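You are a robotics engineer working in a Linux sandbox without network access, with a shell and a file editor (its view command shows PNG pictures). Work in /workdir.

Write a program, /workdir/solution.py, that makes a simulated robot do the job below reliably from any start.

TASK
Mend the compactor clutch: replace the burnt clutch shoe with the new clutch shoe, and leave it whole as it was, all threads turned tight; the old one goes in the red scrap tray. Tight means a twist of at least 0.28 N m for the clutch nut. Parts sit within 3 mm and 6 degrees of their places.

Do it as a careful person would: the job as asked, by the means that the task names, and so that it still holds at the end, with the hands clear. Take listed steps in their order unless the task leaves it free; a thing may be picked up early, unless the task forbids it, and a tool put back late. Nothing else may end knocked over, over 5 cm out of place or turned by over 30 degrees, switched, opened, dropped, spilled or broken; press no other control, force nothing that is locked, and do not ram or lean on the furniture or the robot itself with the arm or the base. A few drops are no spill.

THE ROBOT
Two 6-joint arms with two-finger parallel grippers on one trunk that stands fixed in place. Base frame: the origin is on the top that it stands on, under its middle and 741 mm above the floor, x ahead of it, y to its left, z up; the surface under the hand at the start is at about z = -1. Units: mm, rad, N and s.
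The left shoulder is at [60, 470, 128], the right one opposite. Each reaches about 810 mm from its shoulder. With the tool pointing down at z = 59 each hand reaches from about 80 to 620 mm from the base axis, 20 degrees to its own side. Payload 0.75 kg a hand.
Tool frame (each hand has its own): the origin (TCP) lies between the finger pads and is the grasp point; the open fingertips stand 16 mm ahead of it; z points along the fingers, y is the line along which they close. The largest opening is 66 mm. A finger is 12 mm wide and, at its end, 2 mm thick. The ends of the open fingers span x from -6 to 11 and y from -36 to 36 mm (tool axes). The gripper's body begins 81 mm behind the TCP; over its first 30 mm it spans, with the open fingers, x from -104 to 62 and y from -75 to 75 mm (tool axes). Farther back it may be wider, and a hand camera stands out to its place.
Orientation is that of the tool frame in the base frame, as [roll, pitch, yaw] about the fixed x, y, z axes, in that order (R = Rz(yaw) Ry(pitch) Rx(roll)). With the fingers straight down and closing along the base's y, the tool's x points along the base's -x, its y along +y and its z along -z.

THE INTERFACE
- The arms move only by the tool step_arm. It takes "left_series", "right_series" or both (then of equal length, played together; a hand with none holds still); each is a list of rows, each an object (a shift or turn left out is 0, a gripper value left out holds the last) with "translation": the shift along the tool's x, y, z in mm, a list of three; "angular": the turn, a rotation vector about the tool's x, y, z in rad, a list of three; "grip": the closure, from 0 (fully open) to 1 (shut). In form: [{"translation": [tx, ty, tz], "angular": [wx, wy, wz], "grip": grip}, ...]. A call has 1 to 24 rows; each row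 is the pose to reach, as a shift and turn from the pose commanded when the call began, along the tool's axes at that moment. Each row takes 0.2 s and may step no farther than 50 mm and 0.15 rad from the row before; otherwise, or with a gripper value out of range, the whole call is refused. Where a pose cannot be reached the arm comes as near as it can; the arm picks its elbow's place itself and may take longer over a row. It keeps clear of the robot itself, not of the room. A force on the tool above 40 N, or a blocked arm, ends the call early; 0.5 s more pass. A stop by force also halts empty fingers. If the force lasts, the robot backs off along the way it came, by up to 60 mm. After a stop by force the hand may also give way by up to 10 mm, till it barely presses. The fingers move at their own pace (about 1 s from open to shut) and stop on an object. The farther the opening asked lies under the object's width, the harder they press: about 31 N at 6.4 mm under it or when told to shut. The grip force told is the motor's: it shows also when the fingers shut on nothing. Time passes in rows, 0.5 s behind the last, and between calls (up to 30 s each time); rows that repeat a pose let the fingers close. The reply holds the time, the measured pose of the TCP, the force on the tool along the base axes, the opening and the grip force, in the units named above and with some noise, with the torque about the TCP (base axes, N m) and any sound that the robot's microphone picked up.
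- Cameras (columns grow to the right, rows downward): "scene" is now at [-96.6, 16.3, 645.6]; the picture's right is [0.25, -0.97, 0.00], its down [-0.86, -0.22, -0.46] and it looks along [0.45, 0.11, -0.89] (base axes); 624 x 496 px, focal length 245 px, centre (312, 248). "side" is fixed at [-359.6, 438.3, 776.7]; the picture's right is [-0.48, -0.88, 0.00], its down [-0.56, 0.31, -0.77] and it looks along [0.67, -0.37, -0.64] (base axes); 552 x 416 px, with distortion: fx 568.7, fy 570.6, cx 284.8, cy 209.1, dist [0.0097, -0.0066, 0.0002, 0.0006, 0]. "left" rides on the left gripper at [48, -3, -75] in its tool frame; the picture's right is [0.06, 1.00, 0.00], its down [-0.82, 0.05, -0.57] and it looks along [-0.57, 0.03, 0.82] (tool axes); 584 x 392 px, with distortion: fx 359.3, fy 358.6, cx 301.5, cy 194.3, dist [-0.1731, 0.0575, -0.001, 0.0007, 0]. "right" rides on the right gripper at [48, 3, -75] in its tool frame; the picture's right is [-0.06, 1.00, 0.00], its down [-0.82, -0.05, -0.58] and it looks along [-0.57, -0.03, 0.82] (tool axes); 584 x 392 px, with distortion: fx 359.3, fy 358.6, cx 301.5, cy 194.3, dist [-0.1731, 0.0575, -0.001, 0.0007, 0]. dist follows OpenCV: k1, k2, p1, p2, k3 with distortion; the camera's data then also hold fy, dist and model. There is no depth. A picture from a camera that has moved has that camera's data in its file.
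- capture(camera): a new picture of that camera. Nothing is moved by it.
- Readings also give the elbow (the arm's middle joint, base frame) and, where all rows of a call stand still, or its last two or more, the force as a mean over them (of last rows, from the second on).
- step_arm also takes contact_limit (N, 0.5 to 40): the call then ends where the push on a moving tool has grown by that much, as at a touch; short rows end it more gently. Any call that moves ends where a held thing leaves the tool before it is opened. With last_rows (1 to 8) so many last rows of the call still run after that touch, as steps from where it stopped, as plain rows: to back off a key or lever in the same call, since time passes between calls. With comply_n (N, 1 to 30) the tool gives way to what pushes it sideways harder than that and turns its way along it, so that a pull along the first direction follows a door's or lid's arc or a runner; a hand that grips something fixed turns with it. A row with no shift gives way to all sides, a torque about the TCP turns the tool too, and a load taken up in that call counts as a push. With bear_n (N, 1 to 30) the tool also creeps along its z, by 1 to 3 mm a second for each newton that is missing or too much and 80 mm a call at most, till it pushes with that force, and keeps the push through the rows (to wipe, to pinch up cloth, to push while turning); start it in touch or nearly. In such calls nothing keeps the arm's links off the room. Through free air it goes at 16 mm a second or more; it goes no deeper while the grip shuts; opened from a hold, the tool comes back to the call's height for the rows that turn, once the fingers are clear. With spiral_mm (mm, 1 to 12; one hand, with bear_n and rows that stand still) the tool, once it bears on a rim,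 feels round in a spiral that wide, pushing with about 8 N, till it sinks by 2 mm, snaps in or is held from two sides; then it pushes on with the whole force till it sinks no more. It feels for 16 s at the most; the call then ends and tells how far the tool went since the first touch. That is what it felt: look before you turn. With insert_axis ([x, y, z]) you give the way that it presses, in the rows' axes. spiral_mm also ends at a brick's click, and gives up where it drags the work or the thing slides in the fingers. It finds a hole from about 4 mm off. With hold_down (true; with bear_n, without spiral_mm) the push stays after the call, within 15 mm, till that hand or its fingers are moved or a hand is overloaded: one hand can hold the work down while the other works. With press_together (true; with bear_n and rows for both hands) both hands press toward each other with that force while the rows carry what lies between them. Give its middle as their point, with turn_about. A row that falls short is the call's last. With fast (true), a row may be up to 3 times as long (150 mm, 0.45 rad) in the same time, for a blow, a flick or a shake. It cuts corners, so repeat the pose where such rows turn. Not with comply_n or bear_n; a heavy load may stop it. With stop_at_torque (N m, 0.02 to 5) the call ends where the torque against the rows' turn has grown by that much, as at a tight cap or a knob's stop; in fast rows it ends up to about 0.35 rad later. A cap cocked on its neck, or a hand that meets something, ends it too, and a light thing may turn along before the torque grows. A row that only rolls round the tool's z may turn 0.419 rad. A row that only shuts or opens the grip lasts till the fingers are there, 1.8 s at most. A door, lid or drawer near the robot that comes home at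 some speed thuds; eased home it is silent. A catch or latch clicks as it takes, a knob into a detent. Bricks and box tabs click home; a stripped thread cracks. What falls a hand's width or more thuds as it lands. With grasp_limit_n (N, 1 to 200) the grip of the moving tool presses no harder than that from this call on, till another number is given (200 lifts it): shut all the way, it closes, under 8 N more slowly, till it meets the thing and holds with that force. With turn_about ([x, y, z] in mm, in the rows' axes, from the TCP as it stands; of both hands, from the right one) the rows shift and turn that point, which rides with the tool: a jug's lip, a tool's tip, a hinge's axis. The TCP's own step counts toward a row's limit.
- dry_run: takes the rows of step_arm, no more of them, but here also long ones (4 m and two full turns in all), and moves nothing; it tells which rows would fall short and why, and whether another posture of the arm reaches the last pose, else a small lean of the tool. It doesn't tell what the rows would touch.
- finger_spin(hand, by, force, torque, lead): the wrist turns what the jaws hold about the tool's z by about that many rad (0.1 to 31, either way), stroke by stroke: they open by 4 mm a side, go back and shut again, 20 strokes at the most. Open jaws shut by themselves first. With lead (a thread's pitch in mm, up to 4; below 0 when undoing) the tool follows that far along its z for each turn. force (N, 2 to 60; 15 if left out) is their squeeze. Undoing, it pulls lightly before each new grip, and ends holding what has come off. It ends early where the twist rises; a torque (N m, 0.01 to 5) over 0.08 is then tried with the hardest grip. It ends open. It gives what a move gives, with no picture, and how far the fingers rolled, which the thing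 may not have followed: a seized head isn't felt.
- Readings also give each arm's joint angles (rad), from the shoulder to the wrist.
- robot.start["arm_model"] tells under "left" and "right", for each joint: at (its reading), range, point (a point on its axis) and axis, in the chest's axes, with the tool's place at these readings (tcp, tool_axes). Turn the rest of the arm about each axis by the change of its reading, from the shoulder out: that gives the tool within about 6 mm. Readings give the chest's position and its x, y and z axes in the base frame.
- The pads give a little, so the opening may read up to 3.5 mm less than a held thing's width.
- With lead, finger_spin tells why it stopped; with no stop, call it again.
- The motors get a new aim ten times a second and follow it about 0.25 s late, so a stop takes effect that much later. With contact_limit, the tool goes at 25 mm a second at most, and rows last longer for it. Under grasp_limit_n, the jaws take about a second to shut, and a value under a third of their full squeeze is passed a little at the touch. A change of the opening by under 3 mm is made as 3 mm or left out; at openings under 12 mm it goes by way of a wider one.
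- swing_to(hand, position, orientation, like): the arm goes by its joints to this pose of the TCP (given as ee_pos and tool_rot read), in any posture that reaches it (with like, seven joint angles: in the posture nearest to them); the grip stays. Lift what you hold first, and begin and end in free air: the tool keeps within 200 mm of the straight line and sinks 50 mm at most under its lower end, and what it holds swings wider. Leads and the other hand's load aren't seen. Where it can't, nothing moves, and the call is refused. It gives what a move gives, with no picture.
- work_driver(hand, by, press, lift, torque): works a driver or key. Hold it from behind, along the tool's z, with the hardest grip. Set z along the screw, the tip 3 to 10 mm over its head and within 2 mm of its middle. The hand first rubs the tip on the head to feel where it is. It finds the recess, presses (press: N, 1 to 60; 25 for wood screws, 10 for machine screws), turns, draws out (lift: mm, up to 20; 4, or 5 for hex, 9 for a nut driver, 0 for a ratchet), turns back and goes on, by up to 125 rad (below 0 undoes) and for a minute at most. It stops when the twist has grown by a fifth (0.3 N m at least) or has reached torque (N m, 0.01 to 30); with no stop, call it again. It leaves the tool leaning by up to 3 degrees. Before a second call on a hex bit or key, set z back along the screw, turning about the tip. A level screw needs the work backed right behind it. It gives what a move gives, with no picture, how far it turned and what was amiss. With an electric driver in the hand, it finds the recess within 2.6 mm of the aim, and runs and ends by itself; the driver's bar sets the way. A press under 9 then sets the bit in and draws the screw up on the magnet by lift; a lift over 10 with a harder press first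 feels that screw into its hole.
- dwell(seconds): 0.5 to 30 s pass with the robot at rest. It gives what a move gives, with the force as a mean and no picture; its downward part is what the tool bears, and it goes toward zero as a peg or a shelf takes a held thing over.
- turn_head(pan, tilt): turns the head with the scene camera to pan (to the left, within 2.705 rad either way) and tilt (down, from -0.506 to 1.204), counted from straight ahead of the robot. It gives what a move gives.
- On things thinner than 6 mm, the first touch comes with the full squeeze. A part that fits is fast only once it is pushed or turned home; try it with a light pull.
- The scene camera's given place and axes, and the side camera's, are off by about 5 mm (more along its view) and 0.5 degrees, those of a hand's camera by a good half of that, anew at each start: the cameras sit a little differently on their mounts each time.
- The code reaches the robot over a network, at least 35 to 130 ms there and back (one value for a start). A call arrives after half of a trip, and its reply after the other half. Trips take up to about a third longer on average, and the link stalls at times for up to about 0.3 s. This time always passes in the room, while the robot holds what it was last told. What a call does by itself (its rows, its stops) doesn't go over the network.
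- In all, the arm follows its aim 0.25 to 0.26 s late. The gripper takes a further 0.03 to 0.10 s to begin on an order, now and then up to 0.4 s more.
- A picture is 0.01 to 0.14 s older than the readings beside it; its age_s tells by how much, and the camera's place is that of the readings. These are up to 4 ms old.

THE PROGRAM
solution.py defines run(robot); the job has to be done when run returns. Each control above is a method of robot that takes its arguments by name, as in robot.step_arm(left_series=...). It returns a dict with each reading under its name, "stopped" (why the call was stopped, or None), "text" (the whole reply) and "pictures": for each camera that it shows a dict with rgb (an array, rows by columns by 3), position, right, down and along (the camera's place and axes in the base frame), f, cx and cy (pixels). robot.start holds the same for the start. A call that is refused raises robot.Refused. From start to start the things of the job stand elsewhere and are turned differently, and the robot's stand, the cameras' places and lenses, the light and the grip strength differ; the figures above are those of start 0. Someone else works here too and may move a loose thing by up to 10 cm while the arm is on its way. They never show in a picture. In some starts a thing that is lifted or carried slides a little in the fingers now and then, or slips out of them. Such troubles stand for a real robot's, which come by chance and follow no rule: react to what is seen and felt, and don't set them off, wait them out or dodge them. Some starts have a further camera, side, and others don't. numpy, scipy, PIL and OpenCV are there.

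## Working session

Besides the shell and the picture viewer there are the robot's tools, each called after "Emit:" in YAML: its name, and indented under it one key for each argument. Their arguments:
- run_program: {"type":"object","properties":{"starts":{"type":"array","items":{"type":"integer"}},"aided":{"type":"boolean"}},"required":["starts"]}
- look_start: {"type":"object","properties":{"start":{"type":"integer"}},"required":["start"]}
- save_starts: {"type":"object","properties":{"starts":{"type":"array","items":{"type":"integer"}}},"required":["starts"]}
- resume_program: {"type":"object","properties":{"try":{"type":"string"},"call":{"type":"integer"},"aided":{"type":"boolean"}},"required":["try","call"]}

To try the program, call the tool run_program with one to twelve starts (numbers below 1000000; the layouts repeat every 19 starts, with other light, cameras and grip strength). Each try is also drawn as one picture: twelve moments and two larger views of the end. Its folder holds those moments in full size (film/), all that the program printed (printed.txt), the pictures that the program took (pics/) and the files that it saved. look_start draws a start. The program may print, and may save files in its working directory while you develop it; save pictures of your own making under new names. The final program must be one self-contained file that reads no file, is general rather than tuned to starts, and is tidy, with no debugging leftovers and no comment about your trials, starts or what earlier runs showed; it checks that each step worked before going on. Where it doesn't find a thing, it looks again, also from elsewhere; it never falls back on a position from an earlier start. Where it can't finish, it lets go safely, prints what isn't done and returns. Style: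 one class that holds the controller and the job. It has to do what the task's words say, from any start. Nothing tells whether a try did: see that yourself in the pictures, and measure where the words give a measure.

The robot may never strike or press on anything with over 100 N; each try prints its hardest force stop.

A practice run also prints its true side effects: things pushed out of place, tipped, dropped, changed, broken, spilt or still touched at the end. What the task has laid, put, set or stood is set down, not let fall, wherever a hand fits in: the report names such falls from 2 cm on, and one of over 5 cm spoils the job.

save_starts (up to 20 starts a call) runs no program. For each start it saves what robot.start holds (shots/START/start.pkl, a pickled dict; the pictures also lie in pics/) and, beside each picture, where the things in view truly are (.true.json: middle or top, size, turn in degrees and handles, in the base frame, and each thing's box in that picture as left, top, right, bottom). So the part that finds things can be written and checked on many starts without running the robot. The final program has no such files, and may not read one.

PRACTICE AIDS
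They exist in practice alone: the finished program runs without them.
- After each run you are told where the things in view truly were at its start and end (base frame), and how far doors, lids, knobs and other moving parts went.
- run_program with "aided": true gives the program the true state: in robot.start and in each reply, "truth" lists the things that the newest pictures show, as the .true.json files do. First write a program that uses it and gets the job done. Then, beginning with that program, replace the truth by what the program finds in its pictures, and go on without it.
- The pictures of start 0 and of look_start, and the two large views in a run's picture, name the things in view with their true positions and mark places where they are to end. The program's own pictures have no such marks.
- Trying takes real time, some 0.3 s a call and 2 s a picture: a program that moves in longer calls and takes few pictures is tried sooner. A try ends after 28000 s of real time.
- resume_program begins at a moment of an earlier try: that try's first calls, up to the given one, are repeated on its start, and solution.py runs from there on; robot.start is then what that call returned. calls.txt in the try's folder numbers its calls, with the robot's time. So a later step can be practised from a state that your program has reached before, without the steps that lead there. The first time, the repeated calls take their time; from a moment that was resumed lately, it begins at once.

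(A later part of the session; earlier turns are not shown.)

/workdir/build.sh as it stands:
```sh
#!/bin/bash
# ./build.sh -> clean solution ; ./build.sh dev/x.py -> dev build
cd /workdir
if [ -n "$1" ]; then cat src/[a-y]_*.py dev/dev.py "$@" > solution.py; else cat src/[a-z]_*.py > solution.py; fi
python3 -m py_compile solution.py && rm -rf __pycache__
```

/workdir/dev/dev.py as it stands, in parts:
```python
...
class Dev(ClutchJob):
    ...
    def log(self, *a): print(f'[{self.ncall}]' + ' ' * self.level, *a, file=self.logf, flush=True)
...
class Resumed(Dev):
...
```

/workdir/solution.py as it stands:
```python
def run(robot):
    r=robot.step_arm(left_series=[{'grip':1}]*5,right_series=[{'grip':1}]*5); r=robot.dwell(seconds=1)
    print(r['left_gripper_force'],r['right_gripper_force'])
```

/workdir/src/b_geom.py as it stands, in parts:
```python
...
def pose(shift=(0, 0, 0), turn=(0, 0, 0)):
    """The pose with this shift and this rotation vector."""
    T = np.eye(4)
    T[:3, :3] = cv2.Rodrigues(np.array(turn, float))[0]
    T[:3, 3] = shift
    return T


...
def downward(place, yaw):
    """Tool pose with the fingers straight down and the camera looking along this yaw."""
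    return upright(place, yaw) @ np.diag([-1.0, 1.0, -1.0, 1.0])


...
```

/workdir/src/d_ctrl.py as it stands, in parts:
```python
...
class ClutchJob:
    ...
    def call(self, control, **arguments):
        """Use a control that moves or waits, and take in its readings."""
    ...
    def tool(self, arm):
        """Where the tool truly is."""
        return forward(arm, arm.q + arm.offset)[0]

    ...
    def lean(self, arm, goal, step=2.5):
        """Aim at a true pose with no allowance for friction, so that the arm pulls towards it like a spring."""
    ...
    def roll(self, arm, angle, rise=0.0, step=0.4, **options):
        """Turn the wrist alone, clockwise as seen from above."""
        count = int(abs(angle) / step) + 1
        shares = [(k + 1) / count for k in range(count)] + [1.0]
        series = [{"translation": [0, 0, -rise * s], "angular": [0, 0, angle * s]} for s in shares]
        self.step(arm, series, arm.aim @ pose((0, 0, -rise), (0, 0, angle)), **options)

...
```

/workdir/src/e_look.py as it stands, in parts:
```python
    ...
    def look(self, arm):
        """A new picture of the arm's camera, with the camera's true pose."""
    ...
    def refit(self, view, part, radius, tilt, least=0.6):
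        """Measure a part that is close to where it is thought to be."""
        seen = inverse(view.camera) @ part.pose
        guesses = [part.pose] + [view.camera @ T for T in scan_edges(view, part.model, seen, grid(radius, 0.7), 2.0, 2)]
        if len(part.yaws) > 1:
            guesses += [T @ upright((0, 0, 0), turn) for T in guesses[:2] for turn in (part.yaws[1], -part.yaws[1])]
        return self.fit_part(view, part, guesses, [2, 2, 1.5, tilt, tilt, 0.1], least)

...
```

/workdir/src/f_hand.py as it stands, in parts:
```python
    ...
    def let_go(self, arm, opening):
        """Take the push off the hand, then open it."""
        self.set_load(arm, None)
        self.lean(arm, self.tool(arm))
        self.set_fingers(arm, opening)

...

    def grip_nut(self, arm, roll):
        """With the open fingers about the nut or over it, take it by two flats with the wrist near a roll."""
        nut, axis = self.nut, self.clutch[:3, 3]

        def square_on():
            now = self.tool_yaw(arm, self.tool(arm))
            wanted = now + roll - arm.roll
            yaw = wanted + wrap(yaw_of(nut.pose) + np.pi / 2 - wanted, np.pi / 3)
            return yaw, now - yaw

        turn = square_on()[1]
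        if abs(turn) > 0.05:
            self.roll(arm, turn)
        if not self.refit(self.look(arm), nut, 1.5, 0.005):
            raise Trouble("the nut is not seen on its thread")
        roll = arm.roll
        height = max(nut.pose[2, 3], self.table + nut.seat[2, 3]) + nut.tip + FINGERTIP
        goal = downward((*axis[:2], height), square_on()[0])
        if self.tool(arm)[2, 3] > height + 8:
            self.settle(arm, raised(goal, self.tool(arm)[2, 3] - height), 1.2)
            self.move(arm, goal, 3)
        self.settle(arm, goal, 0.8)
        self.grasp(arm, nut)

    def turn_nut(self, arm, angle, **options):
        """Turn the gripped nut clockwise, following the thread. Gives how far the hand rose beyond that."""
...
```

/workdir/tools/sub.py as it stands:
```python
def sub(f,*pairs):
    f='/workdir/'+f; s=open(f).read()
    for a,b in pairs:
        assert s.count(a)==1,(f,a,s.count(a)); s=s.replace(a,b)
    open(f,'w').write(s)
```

Emit:
run_program:
  starts: [6,0,2,3,4,5,7,8]
  aided: true

```text
start 6: the program ran to its end; ended at 4 s after 2 calls; force stops 0; side effects: none; picture: runs/023_start6/film.png
truly, at the start (base frame, mm): clutch shoe middle [210.0, -254.0, 1.0], turned -20.0 degrees; clutch drum middle [266.0, -21.0, 70.0], turned -78.0 degrees; belt sheave middle [266.0, -21.0, 88.0], turned -78.0 degrees; cup washer middle [266.0, -21.0, 104.0], turned -78.0 degrees; clutch nut middle [266.0, -21.0, 116.0], turned -133.0 degrees; red scrap tray top [279.0, 290.0, -5.0], turned -74.0 degrees; spanner middle [417.0, -218.0, 10.0], turned -77.0 degrees; leaflet middle [560.0, -9.0, 123.0], turned -73.0 degrees; scrap tray middle [279.0, 290.0, 8.0], turned -74.0 degrees
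truly, at the end (base frame, mm): clutch shoe middle [210.0, -254.0, 1.0], turned -20.0 degrees; clutch drum middle [266.0, -21.0, 70.0], turned -78.0 degrees; belt sheave middle [266.0, -21.0, 88.0], turned -78.0 degrees; cup washer middle [266.0, -21.0, 104.0], turned -78.0 degrees; clutch nut middle [266.0, -21.0, 116.0], turned -133.0 degrees; red scrap tray top [279.0, 290.0, -5.0], turned -74.0 degrees; spanner middle [417.0, -218.0, 10.0], turned -77.0 degrees; leaflet middle [560.0, -9.0, 123.0], turned -73.0 degrees; scrap tray middle [279.0, 290.0, 8.0], turned -74.0 degrees
15.0 15.0

start 0: the program ran to its end; ended at 4 s after 2 calls; force stops 0; side effects: none; picture: runs/023_start0/film.png
truly, at the start (base frame, mm): clutch shoe middle [263.0, -234.0, 9.0], turned 38.0 degrees; clutch drum middle [315.0, 45.0, 78.0], turned -76.0 degrees; belt sheave middle [315.0, 45.0, 96.0], turned -76.0 degrees; cup washer middle [315.0, 45.0, 112.0], turned -76.0 degrees; clutch nut middle [315.0, 45.0, 122.0], turned 52.0 degrees; red scrap tray top [319.0, 356.0, 3.0], turned -72.0 degrees; scrap tray middle [319.0, 356.0, 17.0], turned -72.0 degrees; spanner middle [473.0, -147.0, 18.0], turned -75.0 degrees; leaflet middle [620.0, 23.0, 132.0], turned -70.0 degrees
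truly, at the end (base frame, mm): clutch shoe middle [263.0, -234.0, 9.0], turned 38.0 degrees; clutch drum middle [315.0, 45.0, 78.0], turned -76.0 degrees; belt sheave middle [315.0, 45.0, 96.0], turned -76.0 degrees; cup washer middle [315.0, 45.0, 112.0], turned -76.0 degrees; clutch nut middle [315.0, 45.0, 122.0], turned 52.0 degrees; red scrap tray top [319.0, 356.0, 3.0], turned -72.0 degrees; scrap tray middle [319.0, 356.0, 17.0], turned -72.0 degrees; spanner middle [473.0, -147.0, 18.0], turned -75.0 degrees; leaflet middle [620.0, 23.0, 132.0], turned -70.0 degrees
22.2 23.0

start 2: the program ran to its end; ended at 4 s after 2 calls; force stops 0; side effects: none; picture: runs/023_start2/film.png
truly, at the start (base frame, mm): clutch shoe middle [421.0, 5.0, 8.0], turned -23.0 degrees; clutch drum middle [372.0, -115.0, 77.0], turned -80.0 degrees; belt sheave middle [372.0, -115.0, 95.0], turned -80.0 degrees; cup washer middle [372.0, -115.0, 111.0], turned -80.0 degrees; clutch nut middle [372.0, -115.0, 120.0], turned -80.0 degrees; red scrap tray top [399.0, 194.0, 2.0], turned -76.0 degrees; scrap tray middle [399.0, 194.0, 16.0], turned -76.0 degrees; spanner middle [514.0, -319.0, 17.0], turned -80.0 degrees; leaflet middle [673.0, -85.0, 131.0], turned -83.0 degrees
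truly, at the end (base frame, mm): clutch shoe middle [421.0, 5.0, 8.0], turned -23.0 degrees; clutch drum middle [372.0, -115.0, 77.0], turned -80.0 degrees; belt sheave middle [372.0, -115.0, 95.0], turned -80.0 degrees; cup washer middle [372.0, -115.0, 111.0], turned -80.0 degrees; clutch nut middle [372.0, -115.0, 120.0], turned -80.0 degrees; red scrap tray top [399.0, 194.0, 2.0], turned -76.0 degrees; scrap tray middle [399.0, 194.0, 16.0], turned -76.0 degrees; spanner middle [514.0, -319.0, 17.0], turned -80.0 degrees; leaflet middle [673.0, -85.0, 131.0], turned -83.0 degrees
25.9 25.1

start 3: the program ran to its end; ended at 4 s after 2 calls; force stops 0; side effects: none; picture: runs/023_start3/film.png
truly, at the start (base frame, mm): clutch shoe middle [236.0, -73.0, 9.0], turned 154.0 degrees; clutch drum middle [336.0, -111.0, 78.0], turned -93.0 degrees; belt sheave middle [336.0, -111.0, 96.0], turned -93.0 degrees; cup washer middle [336.0, -111.0, 112.0], turned -93.0 degrees; clutch nut middle [336.0, -111.0, 123.0], turned 32.0 degrees; red scrap tray top [432.0, 184.0, 3.0], turned -89.0 degrees; scrap tray middle [432.0, 184.0, 17.0], turned -89.0 degrees; spanner middle [429.0, -342.0, 18.0], turned -93.0 degrees; leaflet middle [623.0, -250.0, 132.0], turned -96.0 degrees
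truly, at the end (base frame, mm): clutch shoe middle [236.0, -73.0, 9.0], turned 154.0 degrees; clutch drum middle [336.0, -111.0, 78.0], turned -93.0 degrees; belt sheave middle [336.0, -111.0, 96.0], turned -93.0 degrees; cup washer middle [336.0, -111.0, 112.0], turned -93.0 degrees; clutch nut middle [336.0, -111.0, 123.0], turned 32.0 degrees; red scrap tray top [432.0, 184.0, 3.0], turned -89.0 degrees; scrap tray middle [432.0, 184.0, 17.0], turned -89.0 degrees; spanner middle [429.0, -342.0, 18.0], turned -93.0 degrees; leaflet middle [623.0, -250.0, 132.0], turned -96.0 degrees
25.7 23.9

start 4: the program ran to its end; ended at 4 s after 2 calls; force stops 0; side effects: none; picture: runs/023_start4/film.png
truly, at the start (base frame, mm): clutch shoe middle [10.0, -127.0, 3.0], turned -130.0 degrees; clutch drum middle [295.0, -30.0, 72.0], turned -103.0 degrees; belt sheave middle [295.0, -30.0, 90.0], turned -103.0 degrees; cup washer middle [295.0, -30.0, 106.0], turned -103.0 degrees; clutch nut middle [295.0, -30.0, 117.0], turned 85.0 degrees; red scrap tray top [441.0, 244.0, -3.0], turned -99.0 degrees; scrap tray middle [441.0, 244.0, 10.0], turned -99.0 degrees; spanner middle [347.0, -273.0, 12.0], turned -103.0 degrees; leaflet middle [539.0, -158.0, 125.0], turned -103.0 degrees
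truly, at the end (base frame, mm): clutch shoe middle [10.0, -127.0, 3.0], turned -130.0 degrees; clutch drum middle [295.0, -30.0, 72.0], turned -103.0 degrees; belt sheave middle [295.0, -30.0, 90.0], turned -103.0 degrees; cup washer middle [295.0, -30.0, 106.0], turned -103.0 degrees; clutch nut middle [295.0, -30.0, 117.0], turned 85.0 degrees; red scrap tray top [441.0, 244.0, -3.0], turned -99.0 degrees; scrap tray middle [441.0, 244.0, 10.0], turned -99.0 degrees; spanner middle [347.0, -273.0, 12.0], turned -103.0 degrees; leaflet middle [539.0, -158.0, 125.0], turned -103.0 degrees
24.5 23.6

start 5: the program ran to its end; ended at 4 s after 2 calls; force stops 0; side effects: none; picture: runs/023_start5/film.png
truly, at the start (base frame, mm): clutch shoe middle [462.0, 39.0, 9.0], turned 75.0 degrees; clutch drum middle [361.0, -63.0, 78.0], turned -88.0 degrees; belt sheave middle [361.0, -63.0, 96.0], turned -88.0 degrees; cup washer middle [361.0, -63.0, 112.0], turned -88.0 degrees; clutch nut middle [361.0, -63.0, 123.0], turned 106.0 degrees; red scrap tray top [431.0, 239.0, 3.0], turned -84.0 degrees; spanner middle [473.0, -284.0, 18.0], turned -88.0 degrees; scrap tray middle [431.0, 239.0, 16.0], turned -84.0 degrees; leaflet middle [644.0, -123.0, 132.0], turned -93.0 degrees
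truly, at the end (base frame, mm): clutch shoe middle [462.0, 39.0, 9.0], turned 75.0 degrees; clutch drum middle [361.0, -63.0, 78.0], turned -88.0 degrees; belt sheave middle [361.0, -63.0, 96.0], turned -88.0 degrees; cup washer middle [361.0, -63.0, 112.0], turned -88.0 degrees; clutch nut middle [361.0, -63.0, 123.0], turned 106.0 degrees; red scrap tray top [431.0, 239.0, 3.0], turned -84.0 degrees; spanner middle [473.0, -284.0, 18.0], turned -88.0 degrees; scrap tray middle [431.0, 239.0, 16.0], turned -84.0 degrees; leaflet middle [644.0, -123.0, 132.0], turned -93.0 degrees
22.3 21.9

start 7: the program ran to its end; ended at 4 s after 2 calls; force stops 0; side effects: none; picture: runs/023_start7/film.png
truly, at the start (base frame, mm): clutch shoe middle [167.0, -228.0, 3.0], turned -109.0 degrees; clutch drum middle [251.0, -79.0, 72.0], turned -102.0 degrees; belt sheave middle [251.0, -79.0, 90.0], turned -102.0 degrees; cup washer middle [251.0, -79.0, 106.0], turned -102.0 degrees; clutch nut middle [251.0, -79.0, 118.0], turned 163.0 degrees; red scrap tray top [389.0, 199.0, -3.0], turned -98.0 degrees; leaflet middle [526.0, -191.0, 126.0], turned -102.0 degrees; spanner middle [309.0, -320.0, 12.0], turned -101.0 degrees; scrap tray middle [389.0, 199.0, 11.0], turned -98.0 degrees
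truly, at the end (base frame, mm): clutch shoe middle [167.0, -228.0, 3.0], turned -109.0 degrees; clutch drum middle [251.0, -79.0, 72.0], turned -102.0 degrees; belt sheave middle [251.0, -79.0, 90.0], turned -102.0 degrees; cup washer middle [251.0, -79.0, 106.0], turned -102.0 degrees; clutch nut middle [251.0, -79.0, 118.0], turned 163.0 degrees; red scrap tray top [389.0, 199.0, -3.0], turned -98.0 degrees; leaflet middle [526.0, -191.0, 126.0], turned -102.0 degrees; spanner middle [309.0, -320.0, 12.0], turned -101.0 degrees; scrap tray middle [389.0, 199.0, 11.0], turned -98.0 degrees
14.7 15.0

start 8: the program ran to its end; ended at 4 s after 2 calls; force stops 0; side effects: none; picture: runs/023_start8/film.png
truly, at the start (base frame, mm): clutch shoe middle [52.0, -192.0, 5.0], turned 58.0 degrees; clutch drum middle [274.0, -63.0, 74.0], turned -104.0 degrees; belt sheave middle [274.0, -63.0, 92.0], turned -104.0 degrees; cup washer middle [274.0, -63.0, 108.0], turned -104.0 degrees; clutch nut middle [274.0, -63.0, 117.0], turned -104.0 degrees; red scrap tray top [426.0, 207.0, -1.0], turned -100.0 degrees; leaflet middle [527.0, -230.0, 128.0], turned -107.0 degrees; spanner middle [320.0, -307.0, 14.0], turned -104.0 degrees; scrap tray middle [426.0, 207.0, 13.0], turned -100.0 degrees
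truly, at the end (base frame, mm): clutch shoe middle [52.0, -192.0, 5.0], turned 58.0 degrees; clutch drum middle [274.0, -63.0, 74.0], turned -104.0 degrees; belt sheave middle [274.0, -63.0, 92.0], turned -104.0 degrees; cup washer middle [274.0, -63.0, 108.0], turned -104.0 degrees; clutch nut middle [274.0, -63.0, 117.0], turned -104.0 degrees; red scrap tray top [426.0, 207.0, -1.0], turned -100.0 degrees; leaflet middle [527.0, -230.0, 128.0], turned -107.0 degrees; spanner middle [320.0, -307.0, 14.0], turned -104.0 degrees; scrap tray middle [426.0, 207.0, 13.0], turned -100.0 degrees
25.9 24.4
```

```bash
cd /workdir
python3 - <<'E'
exec(open('tools/sub.py').read())
sub('src/f_hand.py',("def grip_nut(self, arm, roll):","def grip_nut(self, arm, roll, pad=0.0):"),
("        goal = downward((*axis[:2], height), square_on()[0])\n","        goal = downward((*axis[:2], height), square_on()[0]) @ pose((-pad, 0, 0))\n"))
E
cat > dev/y3.py <<'E'
def run(robot):
    j=Resumed(robot,'/workdir/runs/022_start6/p/state_72.pkl'); arm=j.arm; nut=j.nut; j.call('dwell',seconds=.5)
    for pad in (3.5,3.5,4.5):
        b=[]
        for k in range(8): j.roll(arm,.03); b.append(arm.twist)
        j.log('base',b)
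        j.grip_nut(arm,.5,pad); j.lean(arm,j.tool(arm))
        for k in range(12): j.turn_nut(arm,.03)
        j.let_go(arm,33)
    j.refit(j.look(arm),nut,1.5,.005)
E
./build.sh dev/y3.py
```

```text
(no output)
```

Emit:
resume_program:
  try: "022_start6"
  call: 72
  aided: true

```text
start 6: the program ran to its end; ended at 242 s after 89 calls; force stops 0; side effects: cc washer is still touched; picture: runs/024_start6/film.png
truly, at the start (base frame, mm): clutch shoe middle [210.0, -254.0, 1.0], turned -20.0 degrees; clutch drum middle [266.0, -21.0, 70.0], turned -78.0 degrees; belt sheave middle [266.0, -21.0, 88.0], turned -78.0 degrees; cup washer middle [266.0, -21.0, 104.0], turned -78.0 degrees; clutch nut middle [266.0, -21.0, 116.0], turned -133.0 degrees; red scrap tray top [279.0, 290.0, -5.0], turned -74.0 degrees; spanner middle [417.0, -218.0, 10.0], turned -77.0 degrees; leaflet middle [560.0, -9.0, 123.0], turned -73.0 degrees; scrap tray middle [279.0, 290.0, 8.0], turned -74.0 degrees
truly, at the end (base frame, mm): clutch shoe middle [210.0, -254.0, 1.0], turned -20.0 degrees; clutch drum middle [266.0, -21.0, 70.0], turned -80.0 degrees; belt sheave middle [266.0, -21.0, 88.0], turned -80.0 degrees; cup washer middle [266.0, -21.0, 104.0], turned -83.0 degrees; clutch nut middle [266.0, -21.0, 113.0], turned -86.0 degrees; red scrap tray top [279.0, 290.0, -5.0], turned -74.0 degrees; spanner middle [417.0, -218.0, 10.0], turned -77.0 degrees; leaflet middle [560.0, -9.0, 123.0], turned -73.0 degrees; scrap tray middle [279.0, 290.0, 8.0], turned -74.0 degrees
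```

```bash
cd /workdir && r=$(ls -d runs/* | tail -1); grep -v "settle\|let_go" $r/log.txt | sed 's/turn_nut 0.03 -> [-0-9.]* | r//' | cut -c1-130
```

```text
[81] base [0.07, 0.0, 0.01, -0.01, 0.01, 0.02, 0.01, 0.01]
[83] see nut sup 0.87 n 83 [  0.2  -0.4 117.4] y165.8 t0.5 TRUE [  0.   0. 117.] y-74.0 t0
[89] grasp nut -> None | r [  0.7   2.9 135.1] t0.2 F[1.2 1.5 1.1] Tz-0.01 gap18.4/21.2
[91]  [  0.7   2.8 135.1] t0.2 F[1.  1.6 0.3] Tz0.17 gap18.4/20.7
[92]  [  0.9   2.8 135. ] t0.2 F[2.2 0.5 0.4] Tz0.24 gap18.4/21.3
[93]  [  0.9   2.7 135. ] t0.3 F[ 0.8  0.4 -1.1] Tz0.34 gap18.4/21.8
[94]  [  1.    2.7 135. ] t0.2 F[ 0.7  0.8 -0.3] Tz0.38 gap18.4/20.9
[95]  [  1.1   2.8 135. ] t0.2 F[1.6 1.5 0.9] Tz0.38 gap18.6/21.1
[96]  [  1.1   2.5 135. ] t0.3 F[1.6 0.5 0.2] Tz0.31 gap18.9/21.1
[97]  [  1.3   2.7 135. ] t0.3 F[3.2 0.9 3.2] Tz0.31 gap19.1/20.9
[98]  [  1.2   2.4 135. ] t0.3 F[1.7 0.5 0.1] Tz0.31 gap19.3/20.7
[99]  [  1.4   2.5 135. ] t0.3 F[2.4 1.  2.1] Tz0.3 gap19.6/20.9
[100]  [  1.4   2.4 135. ] t0.3 F[2.  0.5 3.2] Tz0.29 gap19.8/20.8
[101]  [  1.5   2.6 135. ] t0.3 F[1.8 1.3 1.8] Tz0.26 gap20.0/20.8
[102]  [  1.4   2.3 135. ] t0.3 F[ 0.9  0.7 -0.7] Tz0.19 gap20.0/21.0
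[112] base [0.01, 0.06, 0.06, 0.02, 0.0, 0.02, 0.02, 0.01]
[114] see nut sup 0.84 n 91 [  0.4  -0.3 117.3] y159.2 t0.5 TRUE [  0.   0. 117.] y-79.0 t0
[118] grasp nut -> None | r [ -2.1   2.6 136.8] t0.2 F[ 2.2  0.6 -0.3] Tz0.0 gap18.4/20.9
[120]  [ -2.1   2.6 136.8] t0.2 F[ 0.7  1.  -0.4] Tz0.27 gap18.4/21.7
[121]  [ -2.    2.6 136.7] t0.3 F[1.7 2.9 0.6] Tz0.31 gap18.6/21.1
[122]  [ -1.9   2.7 136.7] t0.4 F[1.4 2.2 0.7] Tz0.34 gap18.9/20.8
[123]  [ -1.7   2.5 136.7] t0.3 F[0.9 2.  0.7] Tz0.3 gap19.1/20.6
[124]  [ -1.6   2.7 136.6] t0.4 F[2.5 3.6 3.2] Tz0.29 gap19.1/20.5
[125]  [ -1.6   2.7 136.6] t0.4 F[2.1 2.9 0.2] Tz0.31 gap19.6/21.1
[126]  [ -1.4   2.5 136.6] t0.4 F[3.4 1.2 0.4] Tz0.29 gap19.8/21.5
[127]  [ -1.1   2.3 136.6] t0.3 F[ 1.9  1.4 -0.8] Tz0.29 gap20.0/20.8
[128]  [ -1.2   2.4 136.5] t0.4 F[ 1.6  2.1 -0.8] Tz0.26 gap20.0/21.0
[129]  [ -1.1   2.4 136.5] t0.3 F[ 0.8  2.  -0.5] Tz0.22 gap20.2/21.3
[130]  [ -1.    2.4 136.6] t0.3 F[ 0.3  0.1 -0.6] Tz0.27 gap20.5/20.8
[131]  [ -1.    2.3 136.6] t0.2 F[ 3.2  2.7 -0.6] Tz0.21 gap20.5/21.2
[141] base [0.03, 0.06, 0.04, 0.07, 0.04, 0.0, 0.04, 0.03]
[143] see nut sup 0.86 n 94 [  0.6  -0.6 117.2] y157.3 t0.4 TRUE [  0.   0. 117.] y-81.0 t0
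[145] grasp nut -> None | r [ -2.4   3.4 133.8] t0.1 F[ 0.2 -1.7  0.7] Tz0.02 gap18.4/20.7
[147]  [ -2.4   3.5 133.8] t0.0 F[ 1.   2.8 -1.3] Tz0.29 gap18.4/21.3
[148]  [ -2.7   3.9 133.5] t0.0 F[ 2.1  1.  -1.8] Tz0.35 gap18.4/20.9
[149]  [ -2.7   4.2 133.5] t0.0 F[ 1.7  1.2 -2.5] Tz0.34 gap18.9/21.3
[150]  [ -2.6   4.3 133.5] t0.0 F[1.8 2.6 3. ] Tz0.39 gap18.9/20.8
[151]  [ -2.4   4.3 133.9] t0.1 F[ 2.5  2.8 -6.4] Tz0.36 gap18.9/21.2
[152]  [ -2.4   4.6 134. ] t0.2 F[ 2.3  2.  -2.1] Tz0.33 gap19.1/20.8
[153]  [ -2.4   4.8 134. ] t0.2 F[ 2.2  4.6 -2.5] Tz0.38 gap19.3/20.8
[154]  [ -2.4   4.8 133.7] t0.4 F[ 2.8  4.5 -2.2] Tz0.38 gap19.6/21.0
[155]  [ -2.4   5.1 133.7] t0.5 F[ 3.3  4.3 -1.5] Tz0.4 gap19.8/21.2
[156]  [ -2.3   5.3 133.7] t0.5 F[ 3.6  5.4 -4.4] Tz0.35 gap20.0/21.1
[157]  [ -2.    5.8 133.7] t0.6 F[ 4.6  6.7 -2.5] Tz0.39 gap20.0/21.0
[158]  [ -1.9   6.1 133.8] t0.7 F[ 3.9  6.3 -1.4] Tz0.37 gap20.2/21.2
[161] see nut sup 0.94 n 101 [  0.5  -0.3 117. ] y152.9 t0.4 TRUE [  0.   0. 117.] y-86.0 t0
```

```bash
cd /workdir && ls && wc -l src/*.py dev/*.py && cat build.sh
```

```text
build.sh
dev
old
pics
runs
shots
solution.py
src
start0
tools
view
   44 src/a_head.py
  399 src/b_geom.py
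   97 src/c_models.py
  292 src/d_ctrl.py
  293 src/e_look.py
  317 src/f_hand.py
   32 src/g_job.py
    4 src/z_run.py
  105 dev/dev.py
    2 dev/full.py
   27 dev/x1.py
   15 dev/x2.py
   30 dev/x3.py
    9 dev/x4.py
   22 dev/x5.py
   32 dev/x6.py
   66 dev/xl.py
   14 dev/y1.py
    3 dev/y2.py
   10 dev/y3.py
 1813 total
#!/bin/bash
# ./build.sh -> clean solution ; ./build.sh dev/x.py -> dev build
cd /workdir
if [ -n "$1" ]; then cat src/[a-y]_*.py dev/dev.py "$@" > solution.py; else cat src/[a-z]_*.py > solution.py; fi
python3 -m py_compile solution.py && rm -rf __pycache__
```

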